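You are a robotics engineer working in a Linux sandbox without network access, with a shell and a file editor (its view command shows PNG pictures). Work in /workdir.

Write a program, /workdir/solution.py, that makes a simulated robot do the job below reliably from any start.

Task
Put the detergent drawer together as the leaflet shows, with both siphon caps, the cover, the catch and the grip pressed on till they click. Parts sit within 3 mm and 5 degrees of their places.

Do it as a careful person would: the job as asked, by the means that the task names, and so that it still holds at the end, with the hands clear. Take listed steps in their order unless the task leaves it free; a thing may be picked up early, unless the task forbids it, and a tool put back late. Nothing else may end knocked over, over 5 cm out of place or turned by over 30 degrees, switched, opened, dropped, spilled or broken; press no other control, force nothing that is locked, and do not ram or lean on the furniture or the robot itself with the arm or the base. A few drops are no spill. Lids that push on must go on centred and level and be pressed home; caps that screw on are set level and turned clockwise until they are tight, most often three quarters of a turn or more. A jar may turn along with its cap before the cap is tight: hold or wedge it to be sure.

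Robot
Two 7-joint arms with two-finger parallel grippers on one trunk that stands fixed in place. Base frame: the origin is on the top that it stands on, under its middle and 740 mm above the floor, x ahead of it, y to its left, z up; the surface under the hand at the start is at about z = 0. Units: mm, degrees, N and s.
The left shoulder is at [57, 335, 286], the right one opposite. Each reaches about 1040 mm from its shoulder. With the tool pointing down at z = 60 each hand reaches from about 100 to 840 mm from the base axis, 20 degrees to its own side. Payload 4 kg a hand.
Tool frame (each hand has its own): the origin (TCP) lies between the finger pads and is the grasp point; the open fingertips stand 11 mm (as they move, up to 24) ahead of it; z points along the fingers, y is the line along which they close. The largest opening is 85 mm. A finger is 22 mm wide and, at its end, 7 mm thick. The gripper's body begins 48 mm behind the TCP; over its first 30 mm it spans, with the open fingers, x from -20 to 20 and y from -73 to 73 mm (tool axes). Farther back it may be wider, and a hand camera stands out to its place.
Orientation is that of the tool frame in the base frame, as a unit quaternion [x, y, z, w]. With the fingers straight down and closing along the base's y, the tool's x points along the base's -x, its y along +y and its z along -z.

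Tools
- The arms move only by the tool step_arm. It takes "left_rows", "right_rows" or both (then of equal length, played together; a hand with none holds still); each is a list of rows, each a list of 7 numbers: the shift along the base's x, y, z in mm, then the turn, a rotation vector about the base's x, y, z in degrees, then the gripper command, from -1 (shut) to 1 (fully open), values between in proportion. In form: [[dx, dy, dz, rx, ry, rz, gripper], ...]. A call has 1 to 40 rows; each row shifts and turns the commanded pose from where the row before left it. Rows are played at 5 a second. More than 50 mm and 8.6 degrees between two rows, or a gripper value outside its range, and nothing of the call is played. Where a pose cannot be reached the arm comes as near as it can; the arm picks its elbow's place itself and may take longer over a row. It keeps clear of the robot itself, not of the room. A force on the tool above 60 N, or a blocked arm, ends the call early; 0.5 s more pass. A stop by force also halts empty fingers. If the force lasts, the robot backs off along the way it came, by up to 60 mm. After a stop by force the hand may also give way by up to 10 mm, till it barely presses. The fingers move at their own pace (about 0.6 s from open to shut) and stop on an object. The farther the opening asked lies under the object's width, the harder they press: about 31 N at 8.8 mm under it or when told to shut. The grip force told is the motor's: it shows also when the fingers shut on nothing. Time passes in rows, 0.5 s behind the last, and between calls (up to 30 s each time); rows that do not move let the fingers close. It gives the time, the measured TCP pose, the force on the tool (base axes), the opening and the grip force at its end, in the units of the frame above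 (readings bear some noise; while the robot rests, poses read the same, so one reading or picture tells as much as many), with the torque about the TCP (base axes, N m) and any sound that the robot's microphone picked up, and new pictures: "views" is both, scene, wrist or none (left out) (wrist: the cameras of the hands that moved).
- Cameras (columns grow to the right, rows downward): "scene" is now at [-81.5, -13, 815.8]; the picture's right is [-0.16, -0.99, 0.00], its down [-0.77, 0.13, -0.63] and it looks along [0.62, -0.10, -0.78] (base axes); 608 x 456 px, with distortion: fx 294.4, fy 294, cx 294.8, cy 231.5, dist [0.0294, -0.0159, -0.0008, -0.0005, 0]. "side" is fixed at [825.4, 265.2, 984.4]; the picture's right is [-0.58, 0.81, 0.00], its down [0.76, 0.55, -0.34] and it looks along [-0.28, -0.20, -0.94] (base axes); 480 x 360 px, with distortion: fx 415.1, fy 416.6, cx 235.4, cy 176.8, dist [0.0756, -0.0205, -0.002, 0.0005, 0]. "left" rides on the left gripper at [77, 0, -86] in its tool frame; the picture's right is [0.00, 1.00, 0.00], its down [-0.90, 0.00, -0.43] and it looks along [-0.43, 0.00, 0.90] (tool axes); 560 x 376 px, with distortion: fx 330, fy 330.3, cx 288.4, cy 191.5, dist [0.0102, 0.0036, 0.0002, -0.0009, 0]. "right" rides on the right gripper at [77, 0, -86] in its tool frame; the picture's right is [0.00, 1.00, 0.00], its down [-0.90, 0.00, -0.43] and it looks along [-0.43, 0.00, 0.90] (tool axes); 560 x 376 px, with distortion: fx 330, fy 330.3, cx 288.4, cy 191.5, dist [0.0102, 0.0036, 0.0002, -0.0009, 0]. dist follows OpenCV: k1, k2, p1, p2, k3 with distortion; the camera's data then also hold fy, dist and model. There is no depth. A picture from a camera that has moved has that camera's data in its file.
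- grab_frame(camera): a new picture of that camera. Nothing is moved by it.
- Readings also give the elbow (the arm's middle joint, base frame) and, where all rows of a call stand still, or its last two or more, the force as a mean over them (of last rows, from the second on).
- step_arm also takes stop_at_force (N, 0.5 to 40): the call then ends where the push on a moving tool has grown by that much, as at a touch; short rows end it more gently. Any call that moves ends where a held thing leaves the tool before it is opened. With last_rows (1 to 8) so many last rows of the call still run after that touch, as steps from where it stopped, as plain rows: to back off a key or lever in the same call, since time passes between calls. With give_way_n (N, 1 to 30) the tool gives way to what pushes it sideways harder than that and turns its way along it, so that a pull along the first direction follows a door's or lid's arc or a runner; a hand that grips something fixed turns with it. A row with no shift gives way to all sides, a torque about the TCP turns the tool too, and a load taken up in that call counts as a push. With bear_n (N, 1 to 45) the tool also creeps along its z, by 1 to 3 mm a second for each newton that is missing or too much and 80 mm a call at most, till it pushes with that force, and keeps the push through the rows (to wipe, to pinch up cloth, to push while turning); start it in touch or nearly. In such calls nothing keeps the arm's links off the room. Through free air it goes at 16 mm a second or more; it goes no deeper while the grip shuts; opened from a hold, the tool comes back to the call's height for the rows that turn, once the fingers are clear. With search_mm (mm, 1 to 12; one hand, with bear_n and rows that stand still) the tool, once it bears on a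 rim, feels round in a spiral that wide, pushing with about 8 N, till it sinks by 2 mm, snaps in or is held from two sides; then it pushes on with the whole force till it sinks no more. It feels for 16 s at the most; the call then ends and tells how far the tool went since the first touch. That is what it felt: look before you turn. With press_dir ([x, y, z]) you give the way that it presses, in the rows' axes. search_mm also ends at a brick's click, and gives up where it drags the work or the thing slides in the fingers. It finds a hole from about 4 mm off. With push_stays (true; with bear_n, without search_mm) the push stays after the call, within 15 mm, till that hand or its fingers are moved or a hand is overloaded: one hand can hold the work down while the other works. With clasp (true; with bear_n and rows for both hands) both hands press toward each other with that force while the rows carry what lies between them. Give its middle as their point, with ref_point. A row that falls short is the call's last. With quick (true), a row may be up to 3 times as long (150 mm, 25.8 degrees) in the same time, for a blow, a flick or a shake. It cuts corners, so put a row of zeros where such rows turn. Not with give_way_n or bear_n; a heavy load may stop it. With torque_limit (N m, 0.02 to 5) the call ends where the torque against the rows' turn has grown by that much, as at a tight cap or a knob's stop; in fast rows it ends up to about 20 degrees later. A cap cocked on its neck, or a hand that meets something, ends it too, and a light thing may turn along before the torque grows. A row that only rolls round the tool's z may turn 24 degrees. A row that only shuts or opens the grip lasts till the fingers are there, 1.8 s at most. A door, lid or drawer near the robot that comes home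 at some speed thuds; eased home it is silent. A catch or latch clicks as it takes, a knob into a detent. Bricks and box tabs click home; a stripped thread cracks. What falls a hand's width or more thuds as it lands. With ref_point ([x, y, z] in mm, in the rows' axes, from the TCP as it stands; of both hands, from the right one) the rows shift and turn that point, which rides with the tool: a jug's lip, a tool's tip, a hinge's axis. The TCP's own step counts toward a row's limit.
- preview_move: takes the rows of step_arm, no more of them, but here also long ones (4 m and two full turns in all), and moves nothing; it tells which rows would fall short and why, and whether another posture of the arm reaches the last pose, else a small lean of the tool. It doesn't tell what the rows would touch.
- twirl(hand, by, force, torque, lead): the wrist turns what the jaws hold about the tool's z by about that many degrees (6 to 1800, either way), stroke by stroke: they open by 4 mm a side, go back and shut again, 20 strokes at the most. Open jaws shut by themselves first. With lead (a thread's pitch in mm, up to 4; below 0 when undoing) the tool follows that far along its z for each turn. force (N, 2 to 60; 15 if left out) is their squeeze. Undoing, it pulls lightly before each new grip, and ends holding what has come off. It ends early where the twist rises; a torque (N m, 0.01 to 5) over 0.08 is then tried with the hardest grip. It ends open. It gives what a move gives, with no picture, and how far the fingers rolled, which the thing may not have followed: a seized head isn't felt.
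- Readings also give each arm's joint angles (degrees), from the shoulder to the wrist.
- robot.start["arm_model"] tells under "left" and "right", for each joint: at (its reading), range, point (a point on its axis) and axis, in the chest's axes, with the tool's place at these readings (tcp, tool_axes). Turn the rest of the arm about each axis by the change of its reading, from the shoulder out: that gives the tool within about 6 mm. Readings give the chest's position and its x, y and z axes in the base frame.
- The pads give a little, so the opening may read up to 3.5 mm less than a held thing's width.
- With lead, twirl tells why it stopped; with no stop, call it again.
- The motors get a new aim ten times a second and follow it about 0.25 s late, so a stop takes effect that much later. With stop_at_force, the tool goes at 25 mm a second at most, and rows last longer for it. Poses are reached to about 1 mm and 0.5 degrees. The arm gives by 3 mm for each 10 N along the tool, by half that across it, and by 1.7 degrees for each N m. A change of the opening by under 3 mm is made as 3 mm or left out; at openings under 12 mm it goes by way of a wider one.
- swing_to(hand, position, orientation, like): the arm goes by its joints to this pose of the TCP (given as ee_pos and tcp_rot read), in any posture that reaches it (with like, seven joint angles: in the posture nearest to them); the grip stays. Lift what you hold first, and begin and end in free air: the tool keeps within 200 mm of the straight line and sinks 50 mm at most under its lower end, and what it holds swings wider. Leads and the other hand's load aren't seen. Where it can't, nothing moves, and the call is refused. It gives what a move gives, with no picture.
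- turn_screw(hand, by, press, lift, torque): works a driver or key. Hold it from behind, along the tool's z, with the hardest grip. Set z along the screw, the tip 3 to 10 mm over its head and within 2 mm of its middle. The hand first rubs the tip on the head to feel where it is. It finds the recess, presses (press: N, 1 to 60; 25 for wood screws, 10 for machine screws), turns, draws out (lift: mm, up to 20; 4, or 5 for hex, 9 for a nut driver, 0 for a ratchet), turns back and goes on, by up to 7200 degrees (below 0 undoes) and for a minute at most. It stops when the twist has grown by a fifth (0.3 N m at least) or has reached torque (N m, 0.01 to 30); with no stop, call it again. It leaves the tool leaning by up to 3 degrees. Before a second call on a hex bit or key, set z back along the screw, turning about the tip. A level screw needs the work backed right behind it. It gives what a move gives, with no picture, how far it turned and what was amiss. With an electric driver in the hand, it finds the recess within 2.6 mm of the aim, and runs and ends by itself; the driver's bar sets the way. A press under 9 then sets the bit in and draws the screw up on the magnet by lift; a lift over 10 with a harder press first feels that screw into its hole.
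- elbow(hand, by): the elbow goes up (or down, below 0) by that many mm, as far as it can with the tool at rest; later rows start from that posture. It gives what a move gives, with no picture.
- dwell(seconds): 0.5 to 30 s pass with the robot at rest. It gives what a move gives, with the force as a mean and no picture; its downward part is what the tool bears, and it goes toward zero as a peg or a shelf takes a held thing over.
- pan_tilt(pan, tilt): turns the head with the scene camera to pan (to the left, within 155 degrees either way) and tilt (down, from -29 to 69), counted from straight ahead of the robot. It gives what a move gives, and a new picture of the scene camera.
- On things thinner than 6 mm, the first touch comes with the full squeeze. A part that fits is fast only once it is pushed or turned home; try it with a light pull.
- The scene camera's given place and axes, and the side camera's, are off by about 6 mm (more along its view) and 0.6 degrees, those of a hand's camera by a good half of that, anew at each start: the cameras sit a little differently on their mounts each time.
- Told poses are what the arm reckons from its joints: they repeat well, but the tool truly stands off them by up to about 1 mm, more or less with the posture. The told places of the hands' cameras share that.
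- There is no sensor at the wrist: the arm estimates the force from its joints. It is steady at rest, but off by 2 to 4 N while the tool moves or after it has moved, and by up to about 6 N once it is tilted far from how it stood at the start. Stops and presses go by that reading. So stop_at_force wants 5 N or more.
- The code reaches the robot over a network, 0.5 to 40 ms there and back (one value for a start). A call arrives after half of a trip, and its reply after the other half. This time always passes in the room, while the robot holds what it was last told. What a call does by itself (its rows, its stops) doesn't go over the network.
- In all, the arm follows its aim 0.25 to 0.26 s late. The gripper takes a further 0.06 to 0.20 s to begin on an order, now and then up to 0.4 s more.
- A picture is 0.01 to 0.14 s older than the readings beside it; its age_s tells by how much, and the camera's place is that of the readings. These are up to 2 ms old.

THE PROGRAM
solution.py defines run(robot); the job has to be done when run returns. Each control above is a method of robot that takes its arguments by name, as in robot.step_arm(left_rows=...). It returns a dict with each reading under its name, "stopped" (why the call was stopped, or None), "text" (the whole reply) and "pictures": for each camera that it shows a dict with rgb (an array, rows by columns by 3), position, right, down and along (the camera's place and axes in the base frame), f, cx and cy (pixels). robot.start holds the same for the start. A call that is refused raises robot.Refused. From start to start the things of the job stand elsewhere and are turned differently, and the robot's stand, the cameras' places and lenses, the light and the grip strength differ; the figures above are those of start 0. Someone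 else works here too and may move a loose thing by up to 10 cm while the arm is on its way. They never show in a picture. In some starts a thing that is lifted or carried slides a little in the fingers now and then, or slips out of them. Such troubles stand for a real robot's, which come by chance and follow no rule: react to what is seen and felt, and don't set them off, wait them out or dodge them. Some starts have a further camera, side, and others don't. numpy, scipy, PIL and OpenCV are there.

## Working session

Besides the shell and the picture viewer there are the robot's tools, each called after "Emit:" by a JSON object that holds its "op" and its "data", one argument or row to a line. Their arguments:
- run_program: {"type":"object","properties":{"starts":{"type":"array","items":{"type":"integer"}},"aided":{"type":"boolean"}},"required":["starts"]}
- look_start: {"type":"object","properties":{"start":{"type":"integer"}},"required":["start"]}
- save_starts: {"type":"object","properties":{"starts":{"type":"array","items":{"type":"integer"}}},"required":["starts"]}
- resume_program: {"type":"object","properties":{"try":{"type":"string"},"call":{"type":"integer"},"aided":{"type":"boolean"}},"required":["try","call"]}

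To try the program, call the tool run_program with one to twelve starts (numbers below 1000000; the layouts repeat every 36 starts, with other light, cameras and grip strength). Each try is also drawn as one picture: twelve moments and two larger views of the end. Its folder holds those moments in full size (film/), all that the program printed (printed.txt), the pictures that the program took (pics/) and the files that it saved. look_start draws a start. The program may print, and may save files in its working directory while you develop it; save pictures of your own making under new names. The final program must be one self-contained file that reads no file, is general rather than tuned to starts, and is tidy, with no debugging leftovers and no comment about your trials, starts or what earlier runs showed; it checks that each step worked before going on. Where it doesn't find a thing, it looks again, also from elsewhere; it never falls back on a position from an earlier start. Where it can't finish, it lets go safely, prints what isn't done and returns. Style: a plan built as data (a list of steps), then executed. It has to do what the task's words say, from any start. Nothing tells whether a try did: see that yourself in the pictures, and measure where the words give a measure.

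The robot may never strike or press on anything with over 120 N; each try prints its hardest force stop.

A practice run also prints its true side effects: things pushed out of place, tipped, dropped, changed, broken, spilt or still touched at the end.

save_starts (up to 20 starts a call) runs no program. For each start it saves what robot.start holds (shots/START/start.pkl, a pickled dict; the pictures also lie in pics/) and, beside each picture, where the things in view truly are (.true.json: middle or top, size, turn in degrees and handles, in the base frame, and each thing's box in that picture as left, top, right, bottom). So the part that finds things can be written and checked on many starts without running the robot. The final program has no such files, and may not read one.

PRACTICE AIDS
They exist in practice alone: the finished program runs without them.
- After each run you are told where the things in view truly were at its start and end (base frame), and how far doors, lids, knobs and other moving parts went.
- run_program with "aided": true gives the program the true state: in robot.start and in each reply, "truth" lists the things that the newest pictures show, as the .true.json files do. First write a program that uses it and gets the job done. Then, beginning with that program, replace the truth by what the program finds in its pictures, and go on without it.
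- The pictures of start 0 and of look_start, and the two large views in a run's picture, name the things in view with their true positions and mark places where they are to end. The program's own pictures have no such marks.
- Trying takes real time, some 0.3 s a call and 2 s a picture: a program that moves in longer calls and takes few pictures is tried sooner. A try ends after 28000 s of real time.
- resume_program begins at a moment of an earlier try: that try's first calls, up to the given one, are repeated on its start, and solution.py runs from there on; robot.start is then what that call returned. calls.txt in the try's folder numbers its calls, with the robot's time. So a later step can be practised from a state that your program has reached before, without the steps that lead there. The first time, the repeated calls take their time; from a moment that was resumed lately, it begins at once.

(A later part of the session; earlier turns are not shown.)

```bash
cd /workdir && sed -n 331,623p src/h_job.py
```

```text
        if max(apart(planned, thing.pose, thing.kind.shape.middle)) > 9:
            raise Failed(f"the {thing.name} lies otherwise than planned")
        goal = thing.pose @ grasp.tool
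        stopped = (self.rig.step(arm, goal @ pose(z=-30), *(3, 10) if crowded else ())
                   or self.rig.step(arm, goal @ pose(z=-8), 5, 10) or self.rig.step(arm, goal, 2, 10))
        there = not stopped or norm((arm.tool - goal)[:3, 3]) < 2.5
        if there and thing.middle[2] < 4:    # so flat a part is taken with the fingertips on the table
            self.rig.step(arm, raised(goal, -4), 1, 5)
        if there:
            self.rig.set_fingers(arm, 0)
        note("gripped", arm.opening, grasp.width, (inverse(goal) @ arm.tool)[:3, 3], arm.force)  #DBG
        least, most = (2, grasp.opening - 2) if grasp.makeshift else (max(grasp.width - 4, 1), grasp.width + 2.5)
        if not (there and least < arm.opening < most):
            self.let_go(arm, grasp.opening - arm.opening)
            raise self.miss(thing, "was not gripped")
        taken = shifted(inverse(grasp.tool), (inverse(arm.tool) @ goal)[:3, 3] * (1, 0, 1))
        arm.hold = Hold(thing, arm.opening, heading(-arm.tool[2, [2, 0]]), taken, taken, taken, poor=grasp.makeshift)
        self.rig.step(arm, shifted(arm.tool, 20 * unit(move.take.lift)), 5, 20)
        if crowded and self.shows_body(self.view(arm)) is False:
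            self.rig.step(arm, goal, 2, 10)
            self.let_go(arm, grasp.opening - arm.opening)
            self.avoid.append((arm, goal))
            thing.astray = True
            raise self.miss(self.body, "has come along")
        self.rig.step(arm, shifted(goal, move.take.lift), *(5, 20) if crowded else ())
        thing.misses, thing.tumbled = 0, False
        arm.hold.image = self.view(arm).image

    def let_go(self, arm, spread):
        arm.hold = None
        self.rig.set_fingers(arm, min(arm.opening + spread, 85))
        self.rig.step(arm, arm.tool @ pose(z=-APPROACH), 10)

    def set_down(self, arm, target):
        thing, poor = arm.hold.thing, arm.hold.poor
        for height in (50, 30):
            seen = self.measure_hold(arm, self.view(arm))
            goal = target @ inverse(arm.hold.seen)
            self.rig.step(arm, raised(goal, height if not seen else 25))
            if seen:
                break
        stopped = self.rig.step(arm, raised(goal, 7), 3, 8)
        if stopped and seen:
            self.avoid.append((arm, goal))
            raise Failed(f"something is in the way of the {thing.name}")
        if not stopped:
            self.rig.step(arm, raised(goal, -5), 1, 5)
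        note("set down", (arm.tool - goal)[:3, 3], arm.force)  #DBG
        self.let_go(arm, SPREAD)
        thing.pose, thing.astray = target, poor or not seen

    def line_up(self, arm, place, mouth):
        """Brings the held part just above its guide, looking and correcting; gives the tool's pose for the seat."""
        hold = arm.hold
        for look in range(5):
            view = self.view(arm)
            seen = self.measure_hold(arm, view)
            self.measure_body(view)
            if hold.poor:
                raise Failed(f"the {hold.thing.name} has slid in the fingers")
            target = self.body.pose @ place
            goal, off = target @ inverse(hold.seen), norm((inverse(target) @ hold.thing.pose)[:2, 3])
            note("off", off)  #DBG
            self.rig.step(arm, shifted(goal, (mouth + (25 + 15 * (look % 2) if not seen else 5 if look else 12)) * target[:3, 2]), 8)
            if seen and look and off < 1.5:
                return goal
        hold.poor = True
        raise Failed(f"the {hold.thing.name} could not be lined up")

    def elbow_room(self, thing, place):
        """The least shift of the body that lets a part come down beside it, clear of its neighbours; None if there is no need."""
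        def gap(kind, T, shift):
            balls = np.insert(kind.shape.points, 3, 0, 1)
            return self.room.gap(placed(balls, shifted(self.body.pose @ T, shift)), [thing, *self.with_riders(self.body)])

        for shift in sorted(itertools.product(range(-28, 29, 4), range(-28, 29, 4), [0]), key=lambda s: np.hypot(s[0], 1.5 * s[1])):
            shift = self.body.pose[:3, :3] @ shift
            if gap(thing.kind, place, shift) > 6 and gap(BODY, pose(), shift) > min(gap(BODY, pose(), 0) - 1, 4):
                return shift if shift.any() else None
        return None

    def insert(self, arm, seat, target):
        """Lowers the held part into its guide, feeling for it where it stands on the rim, and lets go.

        Where the part would come down on a neighbour, it draws the body aside once it is in its guide.
        """
        thing, place = arm.hold.thing, inverse(self.body.pose) @ target

        def height():
            return (arm.tool - goal)[2, 3]

        for _ in range(3):
            goal = self.line_up(arm, place, seat.mouth)
            aside = self.elbow_room(thing, place) if seat.overhangs else None
            self.rig.step(arm, shifted(goal, (-20 if aside is None else 25) * self.body.pose[:3, 2]), 1.5, 8)
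            note("pushed", (arm.tool - goal)[:3, 3], arm.force, self.rig.clicks, aside)  #DBG
            if height() > seat.entered:
                self.rig.bear(arm, 12, search_mm=4)
                note("searched", (arm.tool - goal)[:3, 3], arm.force, self.rig.clicks)  #DBG
                beside = aside is None and norm((arm.tool - goal)[:2, 3]) > 4
                if beside and (height() > 5 or not seat.click):
                    self.rig.step(arm, raised(arm.tool, seat.mouth + 15 - height()), 5)
                    continue
            if aside is not None and height() < seat.entered:
                self.rig.step(arm, raised(arm.tool, 25 - height()), 3)
                self.rig.step(arm, shifted(arm.tool, aside), 2, 15)
                self.put(self.body, shifted(self.body.pose, aside))
                self.rig.step(arm, raised(arm.tool, -40), 1.5, 8)
                note("drawn", (arm.tool - goal)[:3, 3], arm.force)  #DBG
            if seat.loose + 3 < height() < seat.entered:
                self.rig.bear(arm, 12)
                note("borne", (arm.tool - goal)[:3, 3], arm.force, self.rig.clicks)  #DBG
            left_at = height()
            if left_at < seat.entered:
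                arm.hold, self.seats[thing] = None, seat
                self.put(self.body, self.body.pose)
                self.let_go(arm, 0.6 * SPREAD)
                return left_at
            self.rig.step(arm, raised(arm.tool, 25), 5)
        arm.hold.poor = True
        raise Failed(f"the {thing.name} does not go in")

    def fingertips_over(self, thing, point, most_lean, shift=0):
        """Takes the closed fingertips over a point of a part, free to move on by shift; gives the tool's pose at the touch, or None."""
        options = []
        for arm, yaw, lean in itertools.product(self.rig.arms, range(0, 360, 15), range(-most_lean, most_lean + 1, 10)):
            tool = pose(*point, rz=yaw) @ pose(ry=180 + lean) @ pose(10 * np.sign(lean), 0, -fingertip(0))
            cost = reach_cost(arm, tool[None])[0] + (lean / 5) ** 2 + norm(turn_between(arm.tool, tool)) / 30 + 20 * (arm is not self.arm)
            options += [(cost, arm, tool)] * bool(cost < np.inf)
        for _, arm, tool in sorted(options, key=lambda option: option[0]):
            also = raised(tool, 55), shifted(tool, shift / 2), shifted(tool, shift)
            if postures := not shunned(self.avoid, arm, tool) and self.room.posture(arm, tool, gripper_balls(0, 0), also, [thing]):
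                self.go(arm, postures[1], 0)
                return tool
        return None

    def slide(self, thing, planner):
        """Slides a plate that lies about flat, under the fingertips, to a place where it can be gripped."""
        top, balls = thing.middle + (0, 0, 2), placed(load_balls(thing.kind), thing.pose)
        flat = pose(rz=heading(thing.pose[:3, 2])) @ thing.kind.rests[1]
        flat = shifted(flat, (top - apply(flat, thing.kind.shape.middle)) * (1, 1, 0))
        options = []
        for length, turn in itertools.product((40, 80, 120, 160), range(0, 360, 15)):
            shift = about_z(turn) @ (length, 0, 0)
            way = np.linspace(0, np.r_[shift, 0], 17)
            gaps = [self.room.gap(balls + step, [thing]) for step in way]
            if min(gaps) > min(gaps[0] - 1, 4) and self.room.gap(way + (*top, 12), [thing]) > 0:
                options.append((max(norm(top + shift), 650) + length / 4 - 3 * min(gaps[-1], 20), shift))
        for _, shift in sorted(options, key=lambda option: option[0]):
            if planner.best(shifted(flat, shift), self.arm, 1)[0] and (tool := self.fingertips_over(thing, top, 50, shift)) is not None:
                break
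        else:
            return
        arm = self.arm
        if not self.rig.step(arm, raised(tool, 15), 5, 8):
            self.rig.step(arm, raised(tool, -6), 1.5, 6)
        note("slide", shift, (arm.tool - tool)[:3, 3], arm.force)  #DBG
        if (arm.tool - tool)[2, 3] < 10:
            self.rig.bear(arm, 10, shift)
            thing.pose, thing.misses = shifted(flat, shift), 0
        note("slid", (arm.tool - tool)[:3, 3], arm.force)  #DBG
        self.rig.step(arm, raised(arm.tool, 55), 10)

    def press(self, thing, forces):
        """Presses on the middle of a part's top with the closed fingertips, harder till it clicks; gives its height over the seat."""
        tool = self.fingertips_over(thing, apply(thing.pose, (0, 0, thing.kind.shape.high[2])), 30)
        if tool is None:
            raise Failed(f"no hand can press on the {thing.name}")
        arm, planned, clicks = self.arm, thing.pose, self.rig.clicks
        self.measure_body(self.view(arm))
        tool = thing.pose @ inverse(planned) @ tool
        self.rig.step(arm, raised(tool, 40))
        if self.rig.step(arm, raised(tool, 8), 3, 6) or self.rig.step(arm, raised(tool, -8), 1.5, 6):
            note("touched", (arm.tool - tool)[:3, 3], arm.force, self.rig.clicks)  #DBG
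            for force in forces:
                if self.rig.clicks == clicks and (force == forces[0] or (arm.tool - tool)[2, 3] < 6):
                    self.rig.bear(arm, force)
                    note("pressed", force, (arm.tool - tool)[:3, 3], arm.force, self.rig.clicks)  #DBG
        height = (arm.tool - tool)[2, 3]
        self.rig.step(arm, raised(tool, 55), 10)
        return height

    def in_seat(self, thing):
        """Whether the part shows in its seat, from here or from above."""
        for look in (lambda: self.view(self.arm), lambda: self.look_down(thing.middle, 220)):
            view = look()
            self.measure_body(view)
            found = fit(thing.kind.shape, thing.pose, [view], (1, 1, 0.3, 0.5, 0.5, 1), reaches=(5, 3, 2), among=self.room.shapes([thing]))
            note("check", found.support, int(found.length), (inverse(thing.pose) @ found.pose)[:3, 3], turn_between(thing.pose, found.pose))  #DBG
            overlay([view], [(thing.kind.shape, found.pose)])  #DBG
            shift, turn = apart(thing.pose, found.pose, thing.kind.shape.middle)
            if found.support > FAIR and shift < 3 and turn < 5:
                return True
        return False

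    def height_in_guide(self, thing, seat):
        """How high a loose part stands in its guide; None if it is not in it."""
        for turn in np.arange(0, 360, 360 / thing.kind.turns):
            for T in (thing.pose, flipped(thing.kind, thing.pose)) if thing.kind.socket else (thing.pose,):
                local = inverse(self.body.pose @ seat.pose @ pose(rz=turn)) @ T
                if norm(local[:2, 3]) < 3 and -3 < local[2, 3] < seat.entered and norm(turn_between(pose(), local)) < 10:
                    return local[2, 3]
        return None

    def next_move(self, thing, seat):
        """The next carry of a part; one that lies badly is first taken anyhow to a free spot."""
        def planner(choices):
            return Planner(self.room, thing, choices, self.body, seat, self.arm, self.avoid)

        known = self.arm.hold or thing.socket_seen or not thing.kind.socket
        known = known or not thing.tumbled and (abs(thing.pose[2, 2]) > 0.7 or self.find_socket(thing))
        regular = planner(grasps(thing.kind))
        move = known and regular.next_move()
        if not move and not self.arm.hold and (choices := makeshift_grasps(thing, self.room, len(self.avoid) + thing.misses)):
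            move = planner(choices).put_away(regular)
        if not move and self.arm.hold:
            raise Failed(f"the {thing.name} can be put nowhere")
        if not move:
            if thing.kind in (COMB, FLAP) and abs(thing.pose[2, 0]) > 0.85 and thing.middle[2] < 20:
                self.slide(thing, regular)
            raise self.miss(thing, "cannot be gripped as it lies")
        note("MOVE", thing.name, move.arm.name, round(tilt(thing.pose @ move.grasp.tool)), round(tilt(move.target @ move.grasp.tool)), move.grasp.width, move.grasp.opening, move.grasp.makeshift, move.seated, move.target[:3, 3])  #DBG
        return move

    def carry(self, thing, seat):
        """Takes a part one move nearer to its seat; gives the height at which it was let go there."""
        move = self.next_move(thing, seat)
        if move.take:
            self.take(thing, move)
        self.go(move.arm, move.leave.up)
        return self.insert(move.arm, seat, move.target) if move.seated else self.set_down(move.arm, move.target)

    def press_home(self, thing, height, clicks):
        """Presses a part that is in its guide till it has clicked, or stands at its height if it has no catch."""
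        if not self.seats[thing].click:
            if height > 2.5:
                height = self.press(thing, PRESS_FORCES[:1])
            return abs(height) < 5 and self.in_seat(thing)
        for _ in range(3):
            if self.rig.clicks == clicks:
                height = self.press(thing, PRESS_FORCES)
            if self.rig.clicks > clicks:
                return True
            self.avoid.append((self.arm, self.arm.tool))
            if not self.in_seat(thing):
                return False
        print(f"The {thing.name} is in its seat and was pressed with {PRESS_FORCES[-1]} N, but no click was heard.")
        return True

    def mount(self, name, seat):
        """Brings a part to its seat and presses it home."""
        thing, clicks, height, refusals = self.things[name], self.rig.clicks, 0, 0
        self.avoid = []
        for attempt in range(ATTEMPTS):
            try:
                if attempt:
                    self.back_off()
                for _ in range(5):
                    for other in self.things.values():
                        if other.astray:
                            self.relocate(other)
                    if thing in self.seats:
                        break
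                    if not self.arm.hold and refusals < 2 and (height := self.height_in_guide(thing, seat)) is not None:
                        thing.tumbled, self.seats[thing] = False, seat
                        self.put(self.body, self.body.pose)
                        break
                    height = self.carry(thing, seat)
                else:
                    raise Failed(f"the {name} has not got to its seat")
                if self.press_home(thing, height, clicks):
                    self.fitted, self.assembly = [*self.fitted, thing], joined(self.assembly, thing.kind, seat.pose)
                    return
                del self.seats[thing]
                thing.misses, refusals = thing.misses + 1, refusals + 1
                raise self.miss(thing, "is not home")
            except Failed as failure:
                note("TROUBLE", failure)  #DBG
                if attempt == ATTEMPTS - 1:
                    raise

    def clear_hands(self):
        """Puts down what is still held, and parks the arms."""
        self.avoid = []
        for _ in range(ATTEMPTS):
            with contextlib.suppress(Failed):
                self.back_off()
                if self.arm.hold:
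                    self.arm.hold.poor = True
                    self.carry(self.arm.hold.thing, Seat(pose(), 0, 0))
                for arm in self.rig.arms:
                    self.park(arm)
                return
```

```bash
cd /workdir && cat dev/ed.py build.py dev/drop7.py && for f in dev/t15.py dev/t57.py dev/t58.py dev/t59.py dev/lg.sh; do echo "## $f"; cat $f; done; ls dev | tr '\n' ' '; ls runs | tail -30 | tr '\n' ' '
```

```text
def sub(p, a, b):
    s=open(p).read(); assert s.count(a)==1, (p,s.count(a),a); open(p,'w').write(s.replace(a,b))
def between(p, a, b, new):
    s=open(p).read(); i=s.index(a); j=s.index(b,i+1) if b else len(s); open(p,'w').write(s[:i]+new+s[j:])
A,B,C,V,E,F,G,H,I=['/workdir/src/'+n+'.py' for n in 'a_geom b_parts c_kin d_vision e_rig f_room g_planner h_job i_plan'.split()]
import glob,sys,re
s=''.join(open(f).read() for f in sorted(glob.glob('/workdir/src/*.py')))
if 'final' in sys.argv: s=''.join(l for l in s.splitlines(True) if not l.rstrip().endswith('#DBG'))
else:
    s+=open('/workdir/dev/dbg.py').read()
    for f in sys.argv[1:]: s+=open(f).read()
open('/workdir/solution.py','w').write(s); compile(s,'solution','exec'); print(len(s.splitlines()),'lines')
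_take = Job.take
def _slipping(self, thing, move):
    _take(self, thing, move)
    if 'rng' not in _D:
        _D['rng'] = np.random.default_rng(int(abs(self.rig.robot.start['left_joint angles'][0]) * 10 + abs(self.body.pose[0, 3])))
        _D['drop'] = [s[1] for s in PLAN[1:-1]]
    rng, arm = _D['rng'], move.arm
    if thing.name not in _D['drop'] or not move.seated: return
    _D['drop'].remove(thing.name)
    way = self.way(arm, move.leave.up)
    if not way: return
    qs = np.vstack([np.linspace(a, b, 13)[1:] for a, b in zip([arm.joints] + way[:-1], way)])
    ps = np.array([apply(inverse(self.body.pose) @ arm.chain.forward(q)[0] @ arm.hold.seen, thing.kind.shape.middle) for q in qs])
    ks = np.nonzero((abs(ps[:, 0]) < 150) & (abs(ps[:, 1]) < 75))[0]
    k = rng.choice(ks)
    for q in way[:k // 12] + [qs[k]]: self.rig.swing(arm, q)
    note('DROP', thing.name, ps[k])
    arm.hold = None; thing.astray = True
    self.rig.set_fingers(arm, min(arm.opening + 8, 85))
    self.rig.call('dwell', seconds=1)
    raise Failed(f"the {thing.name} was dropped for a test")
Job.take = _slipping
_mount = Job.mount
def _going_on(self, name, seat):
    try:
        _mount(self, name, seat); note('RESULT ok', name)
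    except Failed as f:
        th = self.things[name]; L = inverse(self.body.pose) @ th.pose
        note('RESULT FAIL', name, f, apply(L, th.kind.shape.middle), L[:3, 2])
        self.clear_hands()
        for t in self.things.values(): t.astray = False
        if name == 'front panel': raise
ATTEMPTS = 6
PLAN[:] = [PLAN[0]] + [(_going_on, *s[1:]) for s in PLAN[3:-1]] + [PLAN[-1]]
## dev/t15.py
exec(open('/workdir/dev/lib.py').read())
def loadroom(r):
    job,s=runjob(r); fc,th,walls=pickle.load(open(rundir(r)+'/room.pkl','rb')); K={n:k for n,k,_ in THINGS}
    job.room.from_clutter=fc.astype(float); job.room.walls=walls
    for n,T in th:
        if n in K: job.things[n]=Thing(n,K[n],T); job.room.things.append(job.things[n])
    job.body=job.things['body']
    return job
if __name__=='__main__':
  for r in sys.argv[1:]:
    job=loadroom(r)
    for arm in job.rig.arms: arm.joints=job.room.parked(arm); arm.tool=arm.chain.forward(arm.joints)[0]
    for _,name,seat in PLAN[1:-1]:
        thing=job.things[name]
        while thing not in job.seats:
            t=time.time()
            move=Planner(job.room,thing,grasps(thing.kind),job.body,seat,job.arm,[]).next_move(); arm=move.arm; t1=time.time()-t
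            if arm is not job.arm:
                w=job.way(job.arm,job.room.parked(job.arm)); assert w; job.arm.joints=job.room.parked(job.arm); job.arm=arm
            arm.opening=arm.asked=move.grasp.opening
            w0=job.way(arm,move.take.back)
            arm.joints=move.take.up; arm.opening=move.grasp.width; arm.asked=0; tk=inverse(move.grasp.tool); arm.hold=Hold(thing,move.grasp.width,0,tk,tk,tk)
            w=job.way(arm,move.leave.up)
            P=np.array([arm.chain.forward(q)[0][:3,3] for q in [arm.joints]+(w or [])])
            print(name,arm.name,move.seated,'legs',w0 and len(w0),w and len(w),'zmax',P[:,2].max().round(),'ends',P[0].round(),P[-1].round(),'len',norm(np.diff(P,axis=0)).sum().round(),'dq',abs(move.leave.up-arm.joints).max().round(),round(t1,1),round(time.time()-t-t1,1))
            arm.hold=None; arm.joints=move.leave.back; thing.pose=move.target; arm.opening=arm.asked=move.grasp.width+8
            if move.seated: job.seats[thing]=seat
## dev/t57.py
exec(open('/workdir/dev/t15.py').read().split("if __name__")[0])
def note(*a): print('   ',*a)
for r,c,yaw,tl in (('33.77',(872,199,2),-32.7,90),('33.57',(820,0,7),37,80)):
    job=loadroom(r)
    for arm in job.rig.arms: arm.joints=job.room.parked(arm); arm.tool=arm.chain.forward(arm.joints)[0]
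    th=job.things['powder comb']; th.pose=pose(*c,rz=yaw)@pose(ry=tl)@pose(*-COMB.shape.middle); seat=PLAN[1][2]
    def go(arm,j,o=None): job.arm=arm; print('  way',bool(job.way(arm,j)),arm.name,round(tilt(arm.chain.forward(j)[0])))
    job.go=go
    def step(arm,goal,*a): arm.tool=goal
    job.rig.step=step; job.rig.bear=lambda *a,**k:None
    fo=job.fingertips_over
    def f(*a): x=fo(*a); print('  tips',a[-1],x is not None); return x
    job.fingertips_over=f
    t=time.time(); print(r,c,job.room.gap(placed(load_balls(COMB),th.pose),[th]),job.room.gap(np.array([[*c,12]]),[th]))
    job.slide(th,Planner(job.room,th,grasps(COMB),job.body,seat,job.arm,[])); print(th.middle,time.time()-t)
    fc=job.room.from_clutter; im=((fc>0)*255).astype('u1')[...,None].repeat(3,2)
    for sh,T in job.room.shapes():
        for p in apply(T,sh.points): 
            i=np.rint((p[:2]-GROUND[0,0,:2])/CELL).astype(int); im[i[1],i[0]]=(0,0,255)
    cv2.imwrite(f'pics/r{r}.png',cv2.resize(im[100:300,60:280][::-1],None,fx=3,fy=3,interpolation=0))
cv2.imwrite('pics/a.png',np.hstack([cv2.imread(f'pics/r{r}.png') for r in('33.77','33.57')]))
## dev/t58.py
exec(open('/workdir/dev/lib.py').read())
ims=[]
def prof(v,op):
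    T=v.d['tool']; tip=fingertip(op)+1; out=[]
    for x in (7,):
        ys=np.arange(-55,55,0.2); zs=np.arange(-8,62,0.2)
        P=np.stack(np.broadcast_arrays(x,ys,(tip-zs)[:,None]),-1).astype(float)
        uv=v.pixels(apply(T,P.reshape(-1,3))).reshape(*P.shape[:2],2).astype('f4')
        im=cv2.remap(np.asarray(v.lens['rgb'])[...,::-1],uv[...,0],uv[...,1],cv2.INTER_CUBIC); im=(255*(im/255.)**0.55).astype('u1')
        im=cv2.resize(im,None,fx=1.6,fy=1.6)
        for z in range(0,61,10): cv2.line(im,(0,int((z+8)*8)),(60,int((z+8)*8)),(0,255,255),1); cv2.putText(im,str(z),(62,int((z+8)*8)),0,.5,(0,255,255))
        for k in (6.6,10,15,20,30):
            u=int((55+op/2+k)*8); cv2.line(im,(u,0),(u,im.shape[0]),(0,0,255),1)
        out.append(im)
    return np.vstack(out)
got={}
for f in sorted(glob.glob('runs/036_start0/v*.pkl')):
    d=pickle.load(open(f,'rb')); n=int(f[-7:-4]); op=d['opening']
    k='c' if op<1 else 'm' if 30<op<39 else None
    if k and k not in got: got[k]=prof(runview('36.0',n),op); print(n,op)
cv2.imwrite('pics/a.png',np.hstack(list(got.values())))
## dev/t59.py
exec(open('/workdir/dev/t15.py').read().split("if __name__")[0])
job=loadroom('36.2'); L,Rr=job.rig.arms; job.arm=Rr
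th=job.things['first siphon cap']; th.pose=pose(200,150,0)
Rr.joints=np.array([87.6,67.6,-38.1,74.2,68.7,100.9,23.9]); Rr.opening=Rr.asked=31; Rr.tool=Rr.chain.forward(Rr.joints)[0]
room=job.room; hand=job.hand(Rr)
def parts(q):
    other_tool, other_links = L.links(room.parked(L)); other_links=np.vstack([other_links, placed(np.array([[0, 0, -30, 75], [25, 0, -130, 90]]), other_tool)])
    tool, links = Rr.links(q); h=placed(hand,tool); b=h[h[:,3]>10]
    return tool[:3,3].round(), np.round([room.gap(links[2:]), room.gap(h), gap_between(np.vstack([links,b]),other_links)-15, gap_between(b,links[:5])-10,(np.vstack([links,b])@(0,0,1,-1)).min()-3, Rr.chain.slack(q)],1)
print(*parts(Rr.joints))
for hgt in (50,150,300): print(hgt,*parts(Rr.chain.lifted(Rr.joints,hgt)))
for g in ([73.57,38.23,-0.03,92.04,0.03,49.73,76.39],room.parked(Rr)):
    g=np.array(g); print('goal',*parts(g))
    for q in room.sweep(Rr,Rr.joints,g,30,False)[::2]: print('   ',*parts(q))
    print(job.way(Rr,g))
## dev/lg.sh
#!/bin/bash
# usage: lg.sh RUN [brief]
for d in /workdir/runs/$(printf %03d ${1%%.*})_start$( [[ $1 == *.* ]] && echo ${1#*.} || echo '*'); do echo "== $(basename $d)"
if [ "$2" = all ]; then cut -c1-220 $d/log.txt
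elif [ "$2" = mid ]; then grep -v "(view\|detect" $d/log.txt | cut -c1-200
else grep -A12 Traceback $d/log.txt | cut -c1-200; grep "TROUBLE\|searched\|borne\|refused\|no way\|>>\|END" $d/log.txt | grep -v "None snap\|it sank and" | cut -c1-200; echo "snaps: $(grep -c 'snap' $d/log.txt) moves: $(grep -c MOVE $d/log.txt)"; fi; done
ba1.py ba2.py ba3.py ba4.py ba5.py bench_hold.py bh_a.pkl bh_b.pkl bh_base.pkl bh_c.pkl bh_d.pkl bh_e.pkl bodybench.py catchsights.pkl chk.py cmp.py col.py crop.py dbg.py drop.py drop2.py drop3.py drop4.py drop5.py drop6.py drop7.py e1.py e2.py e3.py e4.py e5.py e6.py ed.py explib.py graspable_comb.pkl holds.pkl inhand.pkl inhand_g.pkl lg.sh lib.py model0.py mont.py moved.py om.py ortho.py probe.py slides.py t1.py t10.py t11.py t12.py t13.py t14.py t15.py t16.py t17.py t18.py t19.py t2.py t20.py t21.py t22.py t23.py t24.py t25.py t26.py t27.py t28.py t29.py t3.py t30.py t31.py t32.py t33.py t34.py t35.py t36.py t37.py t38.py t39.py t4.py t40.py t41.py t42.py t43.py t44.py t45.py t46.py t47.py t48.py t49.py t5.py t50.py t51.py t52.py t53.py t54.py t55.py t56.py t57.py t58.py t59.py t6.py t7.py t8.py t9.py tr.py trunk.py va.py vb.py vc.py x1.pkl x2.pkl x3.pkl 033_start77 033_start83 034_start56 034_start57 034_start77 034_start79 034_start80 034_start81 035_start84 035_start85 035_start86 035_start87 035_start88 035_start89 035_start90 035_start91 035_start92 035_start93 035_start94 035_start95 036_start0 036_start1 036_start2 036_start3 036_start4 036_start5 036_start6 036_start7 037_start2 038_start5 
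```

```bash
cd /workdir && cat dev/lib.py dev/dbg.py dev/t55.py dev/t56.py; nproc; grep -h "RESULT FAIL" runs/036_start*/log.txt | cut -c1-220; python dev/t59.py 2>&1 | tail -60
```

```text
import glob,pickle,json,time,sys
for _f in sorted(glob.glob('/workdir/src/*.py')): exec(compile(open(_f).read(),_f,'exec'))
np.set_printoptions(precision=2,suppress=True,linewidth=200)
def draw(view,items,f=2,crop=True,m=25):
    im=cv2.resize(np.asarray(view.lens['rgb'])[...,::-1],None,fx=f,fy=f,interpolation=cv2.INTER_CUBIC); al=[]
    for sh,T in items:
        idx=sh.seen_from(apply(inverse(T),view.eye)); uv=(view.pixels(apply(T,sh.points[idx]))+.5)*f-.5; al.append(uv)
        for u,v in uv.clip(-100,5000): cv2.circle(im,(int(u*16),int(v*16)),12,(0,255,255),-1,cv2.LINE_AA,4)
    if crop and al:
        uv=np.vstack(al); a=np.maximum(uv.min(0)-m,0).astype(int); b=np.maximum(uv.max(0)+m,a+5).astype(int); im=im[a[1]:b[1],a[0]:b[0]]
    return im
def tile(ims,W=1800):
    rows=[];cur=[];w=0
    for im in ims:
        if not im.size: continue
        if w+im.shape[1]>W and cur: rows.append(cur);cur=[];w=0
        cur.append(im[:,:W]);w+=cur[-1].shape[1]
    rows.append(cur); out=[]
    for r in rows:
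        H=max(i.shape[0] for i in r); R=np.zeros((H,W,3),'u1'); x=0
        for i in r: R[:i.shape[0],x:x+i.shape[1]]=i; x+=i.shape[1]
        out.append(R)
    return np.vstack(out)
NAMES={'detergent drawer body':(BODY,4),'drawer front panel':(PANEL,-4),'drawer grip':(GRIP,0),'liquid flap':(FLAP,0),'powder comb':(COMB,0),'release catch':(CATCH,0),'siphon cap':(CAP,0),'slotted drying stand':(STAND,0),'softener cover':(COVER,0),'detergent drawer leaflet':(LEAFLET,0)}
def true_pose(t):
    k,dx=NAMES[t['name']]; T=pose(*t['centre'],rz=t['yaw'])
    if k is CAP: return k,T@pose(ry=90)@pose(z=-19.5)
    return k,T@pose(-dx,0,-t['size'][2]/2)
def truth(s):
    th={}
    for f in sorted(glob.glob(f'/workdir/shots/{s}/pics/*.true.json')):
        for t in json.load(open(f))['things']:
            if t['name'] in NAMES: th[(t['name'],tuple(t['centre']))]=(t['name'],*true_pose(t))
    return list(th.values())
def start(s): return pickle.load(open(f'/workdir/shots/{s}/start.pkl','rb'))
STARTS=[i for i in range(36) if i!=26]
GRID=np.stack(np.meshgrid(np.arange(150,800,10),np.arange(-150,350,10),[0]),-1).reshape(-1,3).astype(float)
def handview(pic,M,w,table=None):
    v=View(pic,M,[(finger_shape(w),camera_pose(pic)@inverse(NOMINAL_CAMERA))]); v.table=commonest_tint(v,GRID) if table is None else table; return v
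def loadpic(r,n):
    p=json.load(open(f'/workdir/runs/{r}/pics/{n}.json')); p['rgb']=cv2.imread(f'/workdir/runs/{r}/pics/{n}.png')[...,::-1].copy(); return p
def note(*a): print(*a)
def record(*a): pass
def overlay(*a): pass
def trace(*a): pass
def rundir(r): return (lambda a:glob.glob(f'/workdir/runs/{int(a[0]):03d}_start'+(a[1] if a[1:] else '*'))[0])(str(r).split('.'))
def runview(r,n):
    d=pickle.load(open(f'{rundir(r)}/v{n:03d}.pkl','rb')); v=View(d['pic'],d['tool']@d['camera'],[(finger_shape(d['opening']),d['tool'])]); v.table=d['table']; v.d=d; return v
class R: pass
def runjob(r):
    o=R(); d=rundir(r); s=int(d.split('start')[1]); o.start=start(s%36); o.start['pictures']={c:loadpic(d.split('/')[-1],'000_'+c) for c in('left','right','scene')}; return Job(o),s
def tell(*a): pass


import pickle, time, traceback
np.set_printoptions(precision=2, suppress=True, linewidth=220)
_D = dict(calls=0, pics=0, clock=0, n=0, views=[])
def note(*a):
    with open('log.txt', 'a') as f:
        print(f"[{_D['calls']} {_D['clock']:.0f}s]", *[round(float(x), 2) if isinstance(x, (float, np.floating)) else x for x in a], file=f)
def trace(tool, reply):
    _D['calls'] += 1; _D['clock'] = reply['clock']
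    st = reply['stopped']
    if reply.get('heard') or (st and 'changed by as much' not in str(st)): note('  >>', tool, st, reply.get('heard'))
def record(view, arm):
    view.number = _D['pics']; _D['pics'] += 1
    if view.number > 1: _D['calls'] += 1
    pickle.dump(dict(pic=view.lens, camera=arm.camera, table=arm.table, opening=arm.opening, arm=arm.name, tool=arm.tool, truth=_D.get('truth'), taken=arm.hold and arm.hold.taken, held=arm.hold and arm.hold.settled, load=arm.hold and arm.hold.thing.name), open(f'v{view.number:03d}.pkl', 'wb'))
    if arm.hold and _D.get('truth'):
        th = arm.hold.thing; c = apply(arm.tool @ arm.hold.taken, th.kind.shape.middle)
        t = min(_D['truth'], key=lambda t: norm(np.subtract(t.get('centre', (9e3, 0, 0)), c)))
        note('   TRUE', view.number, t['name'], 'tool', (np.array(t['centre']) - c) @ arm.tool[:3, :3], 'world', np.array(t['centre']) - c, 'tilt', t['tilt'], round(angle((arm.tool @ arm.hold.taken)[:3, 2], (0, 0, 1))), 'down', -arm.tool[2, :3])
def tell(thing, target, room):
    pickle.dump(dict(name=thing.name, pose=thing.pose, target=target, things=[(t.name, t.pose) for t in room.things], last=_D['pics']), open(f"tumbled{_D['pics']:03d}.pkl", 'wb'))
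    for t in _D.get('truth') or []:
        if thing.name.split()[-1] in t['name'] and 'centre' in t: note('   TRUE', t['name'], t['centre'], t['tilt'], t['yaw'])
class Spy:
    def __init__(self, robot): self._r = robot
    def __getattr__(self, n): return getattr(self._r, n)
    def grab_frame(self, **k):
        r = self._r.grab_frame(**k); t = r.get('truth'); _D['truth'] = t['things'] if isinstance(t, dict) else t; return r
def overlay(views, items, room=None):
    for view in views:
        f = 2; im = cv2.resize(np.asarray(view.lens['rgb'])[..., ::-1], None, fx=f, fy=f, interpolation=cv2.INTER_CUBIC)
        for sh, T in items:
            idx = sh.seen_from(apply(inverse(T), view.eye))
            if len(idx):
                for u, v in ((view.pixels(apply(T, sh.points[idx])) + .5) * f - .5).clip(-100, 5000): cv2.circle(im, (int(u * 16), int(v * 16)), 14, (0, 255, 255), -1, cv2.LINE_AA, 4)
        cv2.putText(im, str(view.number), (10, 40), 0, 1.3, (0, 0, 255), 3)
        cv2.imwrite(f'o{view.number:03d}.jpg', im, [1, 88])
    note('  (view', *[v.number for v in views], ')')
    if room is not None: pickle.dump((room.from_clutter.astype('f2'), [(t.name, t.pose) for t in room.things], room.walls), open('room.pkl', 'wb'))
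_run = run
def run(robot):
    t = time.process_time()
    try: _run(Spy(robot))
    except Exception: note(traceback.format_exc()); raise
    finally: note('END cpu', time.process_time() - t, 'pics', _D['pics'])
exec(open('/workdir/dev/t15.py').read().split("if __name__")[0])
def note(*a): pass
RUNS=[f'31.{s}' for s in range(72,84)]+[f'28.{s}' for s in (53,54,56,57,58,59,61,63,64,65,66)]
def one(a):
    k,name=a; rng=np.random.default_rng(k*7+len(name)); r=RUNS[k%len(RUNS)]; job=loadroom(r)
    for arm in job.rig.arms: arm.joints=job.room.parked(arm); arm.tool=arm.chain.forward(arm.joints)[0]
    for _,n,seat in PLAN[1:-1]:
        if n==name: break
        job.seats[job.things[n]]=seat
    job.put(job.body,job.body.pose); th=job.things[name]; kind=th.kind; p0=th.middle*(1,1,0)
    while True:
        rests=kind.rests[kind in (COMB,FLAP):]+[kind.grounded(pose(rx=180))]*(kind in (CATCH,GRIP))
        i=rng.integers(len(rests)); T=pose(rz=rng.uniform(0,360))@rests[i]
        c=p0+(job.body.middle-p0)*(1,1,0)*rng.uniform(0,0.6)*rng.integers(2)+rng.normal(0,50,3)*(1,1,0)
        T=shifted(T,c-apply(T,kind.shape.middle)*(1,1,0))
        if job.room.gap(placed(np.insert(kind.shape.points,3,0,1),T),[th])>0 and norm(apply(inverse(job.body.pose),c)[:2]/(125,68),) >0 and (abs(apply(inverse(job.body.pose),c)[:2])>(125,68)).any(): break
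    th.pose=T; th.socket_seen=True; t=time.time()
    try: m=job.next_move(th,seat); res='makeshift' if m.grasp.makeshift else 'regular'
    except Failed: res='NONE'
    return name,r,int(i),c.round().tolist(),round(float(job.room.gap(placed(np.insert(kind.shape.points,3,0,1),T),[th]))),res,round(time.time()-t),T
if __name__=='__main__':
    jobs=[(k,n) for n in sys.argv[2].split(',') for k in range(int(sys.argv[1]))]
    with multiprocessing.Pool(2) as p: rows=p.map(one,jobs,1)
    pickle.dump(rows,open('/workdir/dev/graspable_%s.pkl'%sys.argv[2].split(',')[0].split()[-1],'wb'))
    import collections; print(collections.Counter((x[0],x[5]) for x in rows))
    for x in rows:
        if x[5]=='NONE': print(x[:-1])
exec(open('/workdir/dev/t15.py').read().split("if __name__")[0])
def note(*a): print('   ',*a)
rows=[x for x in pickle.load(open('/workdir/dev/graspable_comb.pkl','rb')) if x[5]=='NONE']
for name,r,i,c,g,res,_,T in rows:
    job=loadroom(r)
    for arm in job.rig.arms: arm.joints=job.room.parked(arm); arm.tool=arm.chain.forward(arm.joints)[0]
    th=job.things[name]; th.pose=T; seat=PLAN[1][2]
    def go(arm,j,o=None): job.arm=arm; print('  way',bool(job.way(arm,j)),arm.name,round(tilt(arm.chain.forward(j)[0])))
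    job.go=go
    def step(arm,goal,*a): arm.tool=goal
    job.rig.step=step; job.rig.bear=lambda *a,**k:None
    t=time.time(); print(r,c,g)
    try: job.next_move(th,seat)
    except Failed as e: print('  ',e,th.middle.round(),round(time.time()-t))
2
[449 1003s] RESULT FAIL release catch the release catch cannot be gripped as it lies [102.11 -29.06  13.8 ] [ 0.24 -0.16 -0.96]
[862 1955s] RESULT FAIL grip the grip cannot be gripped as it lies [-17.53 -49.17  14.3 ] [ 0.11 -0.99  0.13]
[171 373s] RESULT FAIL first siphon cap the right arm finds no clear way [-187.59   38.46   20.18] [-0.  0.  1.]
[447 988s] RESULT FAIL release catch the release catch cannot be gripped as it lies [35.62 27.91 14.34] [ 0.   -0.02  1.  ]
[281 687s] RESULT FAIL second siphon cap the second siphon cap cannot be gripped as it lies [-65.05  44.55  12.89] [-0.96  0.28  0.03]
[474 1157s] RESULT FAIL release catch the release catch cannot be gripped as it lies [73.13 13.99 17.16] [ 0.   -0.08  1.  ]
[307 732s] RESULT FAIL second siphon cap the second siphon cap cannot be gripped as it lies [-19.1   40.35  23.95] [-0.   -0.02  1.  ]
[474 1157s] RESULT FAIL release catch the release catch cannot be gripped as it lies [85.75 47.21 16.4 ] [0.11 0.99 0.01]
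[405 860s] RESULT FAIL release catch the release catch cannot be gripped as it lies [33.39 14.73 15.29] [0.27 0.96 0.04]
[277 646s] RESULT FAIL second siphon cap the second siphon cap cannot be gripped as it lies [-60.54  13.55  12.55] [-0.99 -0.14  0.07]
[434 1097s] RESULT FAIL release catch the release catch cannot be gripped as it lies [17.83 35.35 13.08] [-0.28 -0.11 -0.95]
[412 887s] RESULT FAIL release catch the release catch cannot be gripped as it lies [23.78 15.93 15.03] [ 0.01 -0.01 -1.  ]
[135. 168.  77.] [ 13.4  22.6  77.2 205.5  39.7  16.1]
50 [135. 168. 127.] [ -6.9  24.2  83.7 205.5  88.2  16.1]
150 [135. 168. 227.] [-28.9  31.2  65.1 205.5 186.7  16.1]
300 [135. 168. 377.] [-58.7  40.   48.1 205.5 302.4  16.1]
goal [200. 150. 103.] [ 40.   40.  100.6 293.6 111.8  53. ]
    [135. 168.  77.] [ 13.4  22.6  77.2 205.5  39.7  16.1]
    [147. 141. 106.] [ -3.5  37.7  55.7 226.2  86.1  24.6]
    [153. 119. 116.] [ -0.8  40.   28.1 240.  110.7  33.2]
    [155. 107. 120.] [ 15.5  40.   24.5 251.8 117.8  41.7]
    [159. 109. 124.] [ 35.6  40.   44.9 264.5 125.9  50.2]
    [172. 125. 124.] [ 40.   40.   76.8 277.3 129.3  53.6]
    [200. 150. 103.] [ 40.   40.  100.6 293.6 111.8  53. ]
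no way [ 87.6  67.6 -38.1  74.2  68.7 100.9  23.9] [73.57 38.23 -0.03 92.04  0.03 49.73 76.39]
None
goal [ 443. -329.  622.] [ 40.    2.7 458.6 205.7 314.7  15. ]
    [135. 168.  77.] [ 13.4  22.6  77.2 205.5  39.7  16.1]
    [166. 164. 102.] [  6.8  -2.1  45.  205.5  67.4  16.1]
    [196. 157. 128.] [ -8.4 -17.3   8.7 205.5  96.6  16. ]
    [225. 148. 154.] [-27.   -4.8 -25.7 205.4 127.5  16. ]
    [253. 137. 179.] [-19.   26.7 -37.  205.4 159.9  15.9]
    [279. 124. 205.] [  6.7  40.  -21.  205.4 189.1  15.9]
    [305. 110. 228.] [ 35.8  40.   -2.5 205.3 211.   15.9]
    [328.  95. 248.] [ 40.   40.   32.4 205.3 230.9  15.8]
    [350.  78. 268.] [ 40.   40.   71.2 205.3 251.3  15.8]
    [371.  60. 288.] [ 40.   40.  106.3 205.3 272.1  15.7]
    [390.  40. 308.] [ 40.   40.   88.4 205.3 293.4  15.7]
    [407.  20. 329.] [ 40.   40.   70.7 205.3 299.2  15.7]
    [423.  -0. 349.] [ 40.   40.   65.  205.3 301.2  15.6]
    [437. -22. 369.] [ 40.   40.   71.8 205.3 303.1  15.6]
    [449. -44. 389.] [ 40.   40.   89.5 205.3 304.8  15.5]
    [460. -66. 409.] [ 40.   40.  115.3 205.3 306.4  15.5]
    [469. -89. 430.] [ 40.   40.  146.4 205.4 307.8  15.4]
    [ 476. -112.  450.] [ 40.   40.  180.7 205.4 309.1  15.4]
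    [ 481. -135.  470.] [ 40.   40.  216.7 205.4 310.2  15.4]
    [ 485. -158.  490.] [ 40.   40.  253.2 205.4 311.2  15.3]
    [ 487. -181.  510.] [ 40.   40.  289.5 205.5 312.   15.3]
    [ 487. -204.  531.] [ 40.   40.  324.9 205.5 312.8  15.2]
    [ 484. -227.  548.] [ 40.   40.  355.4 205.5 313.3  15.2]
    [ 480. -249.  563.] [ 40.   40.  384.2 205.5 313.8  15.2]
    [ 474. -270.  578.] [ 40.   40.  404.2 205.6 314.2  15.1]
    [ 466. -291.  592.] [ 40.   40.  422.3 205.6 314.4  15.1]
    [ 456. -310.  607.] [ 40.   23.  440.6 205.6 314.6  15. ]
    [ 443. -329.  622.] [ 40.    2.7 458.6 205.7 314.7  15. ]
no way [ 87.6  67.6 -38.1  74.2  68.7 100.9  23.9] [  0.   0.  -0.  52.  -0. 102. -90.]
None
```

```bash
cd /workdir && grep -h -A3 "tumbled" runs/036_start1/log.txt | cut -c1-220 | head -40; ls runs/036_start*/tumbled* | wc -l; grep -l tumbled dev/t*.py
```

```text
[92 213s] tumbled [(0.8, 217, array([197., 497.,  24.]), 0), (0.81, 224, array([197., 497.,  24.]), 0), (0.81, 221, array([197., 497.,  24.]), 0)]
[92 213s]    TRUE siphon cap [197.0, 497.0, 24.0] 0 51.0
[92 213s]    TRUE siphon cap [430.0, 321.0, 9.0] 90 -21.0
[92 213s]   (view 17 18 19 20 )
--
[229 493s] tumbled [(0.88, 339, array([241., 540.,  44.]), 54), (0.88, 340, array([241., 540.,  44.]), 54), (0.88, 340, array([241., 540.,  44.]), 54)]
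[229 493s]    TRUE siphon cap [179.0, 511.0, 24.0] 0 -109.0
[229 493s]    TRUE siphon cap [241.0, 539.0, 44.0] 53 -76.0
[229 493s]   (view 39 40 41 42 )
--
[323 678s] tumbled [(0.9, 1617, array([223., 467.,  63.]), 0), (0.9, 1615, array([223., 467.,  63.]), 0), (0.9, 1617, array([223., 467.,  63.]), 0)]
[323 678s]    TRUE softener cover [223.0, 467.0, 63.0] 0 -140.0
[323 678s]   (view 56 57 58 59 )
[323 678s] MOVE softener cover left 7 7 10 24 False True [200.86 525.25  44.84]
--
[392 800s] tumbled [(0.59, 78, array([365., 571.,  18.]), 114), (0.54, 51, array([365., 571.,  19.]), 115), (0.57, 68, array([365., 572.,  17.]), 114)]
[392 800s]    TRUE release catch [366.0, 569.0, 14.0] 0 175.0
[392 800s]   (view 69 70 71 72 )
[392 800s] TROUBLE the release catch cannot be gripped as it lies
--
[407 853s] tumbled [(0.66, 107, array([365., 571.,  17.]), 109), (0.57, 64, array([365., 570.,  18.]), 107), (0.53, 42, array([369., 569.,  17.]), 118)]
[407 853s]    TRUE release catch [366.0, 569.0, 14.0] 0 175.0
[407 853s]   (view 73 74 75 76 )
[407 853s] TROUBLE the release catch cannot be gripped as it lies
--
[421 905s] tumbled [(0.52, 38, array([369., 569.,  17.]), 116), (0.54, 51, array([367., 571.,  17.]), 115), (0.54, 48, array([368., 569.,  17.]), 119)]
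[421 905s]    TRUE release catch [366.0, 569.0, 14.0] 0 175.0
[421 905s]   (view 77 78 79 80 )
[421 905s] TROUBLE the release catch cannot be gripped as it lies
--
[435 956s] tumbled [(0.57, 65, array([369., 569.,  13.]), 156), (0.54, 45, array([369., 569.,  18.]), 117), (0.5, 27, array([366., 570.,  16.]), 101)]
[435 956s]    TRUE release catch [366.0, 569.0, 14.0] 0 175.0
[435 956s]   (view 81 82 83 84 )
[435 956s] TROUBLE the release catch cannot be gripped as it lies
--
[449 1003s] tumbled [(0.64, 97, array([369., 569.,  13.]), 163), (0.6, 77, array([365., 571.,  18.]), 112), (0.62, 86, array([365., 571.,  18.]), 111)]
[449 1003s]    TRUE release catch [366.0, 569.0, 14.0] 0 175.0
[449 1003s]   (view 85 86 87 88 )
[449 1003s] TROUBLE the release catch cannot be gripped as it lies
--
83
dev/t37.py
```

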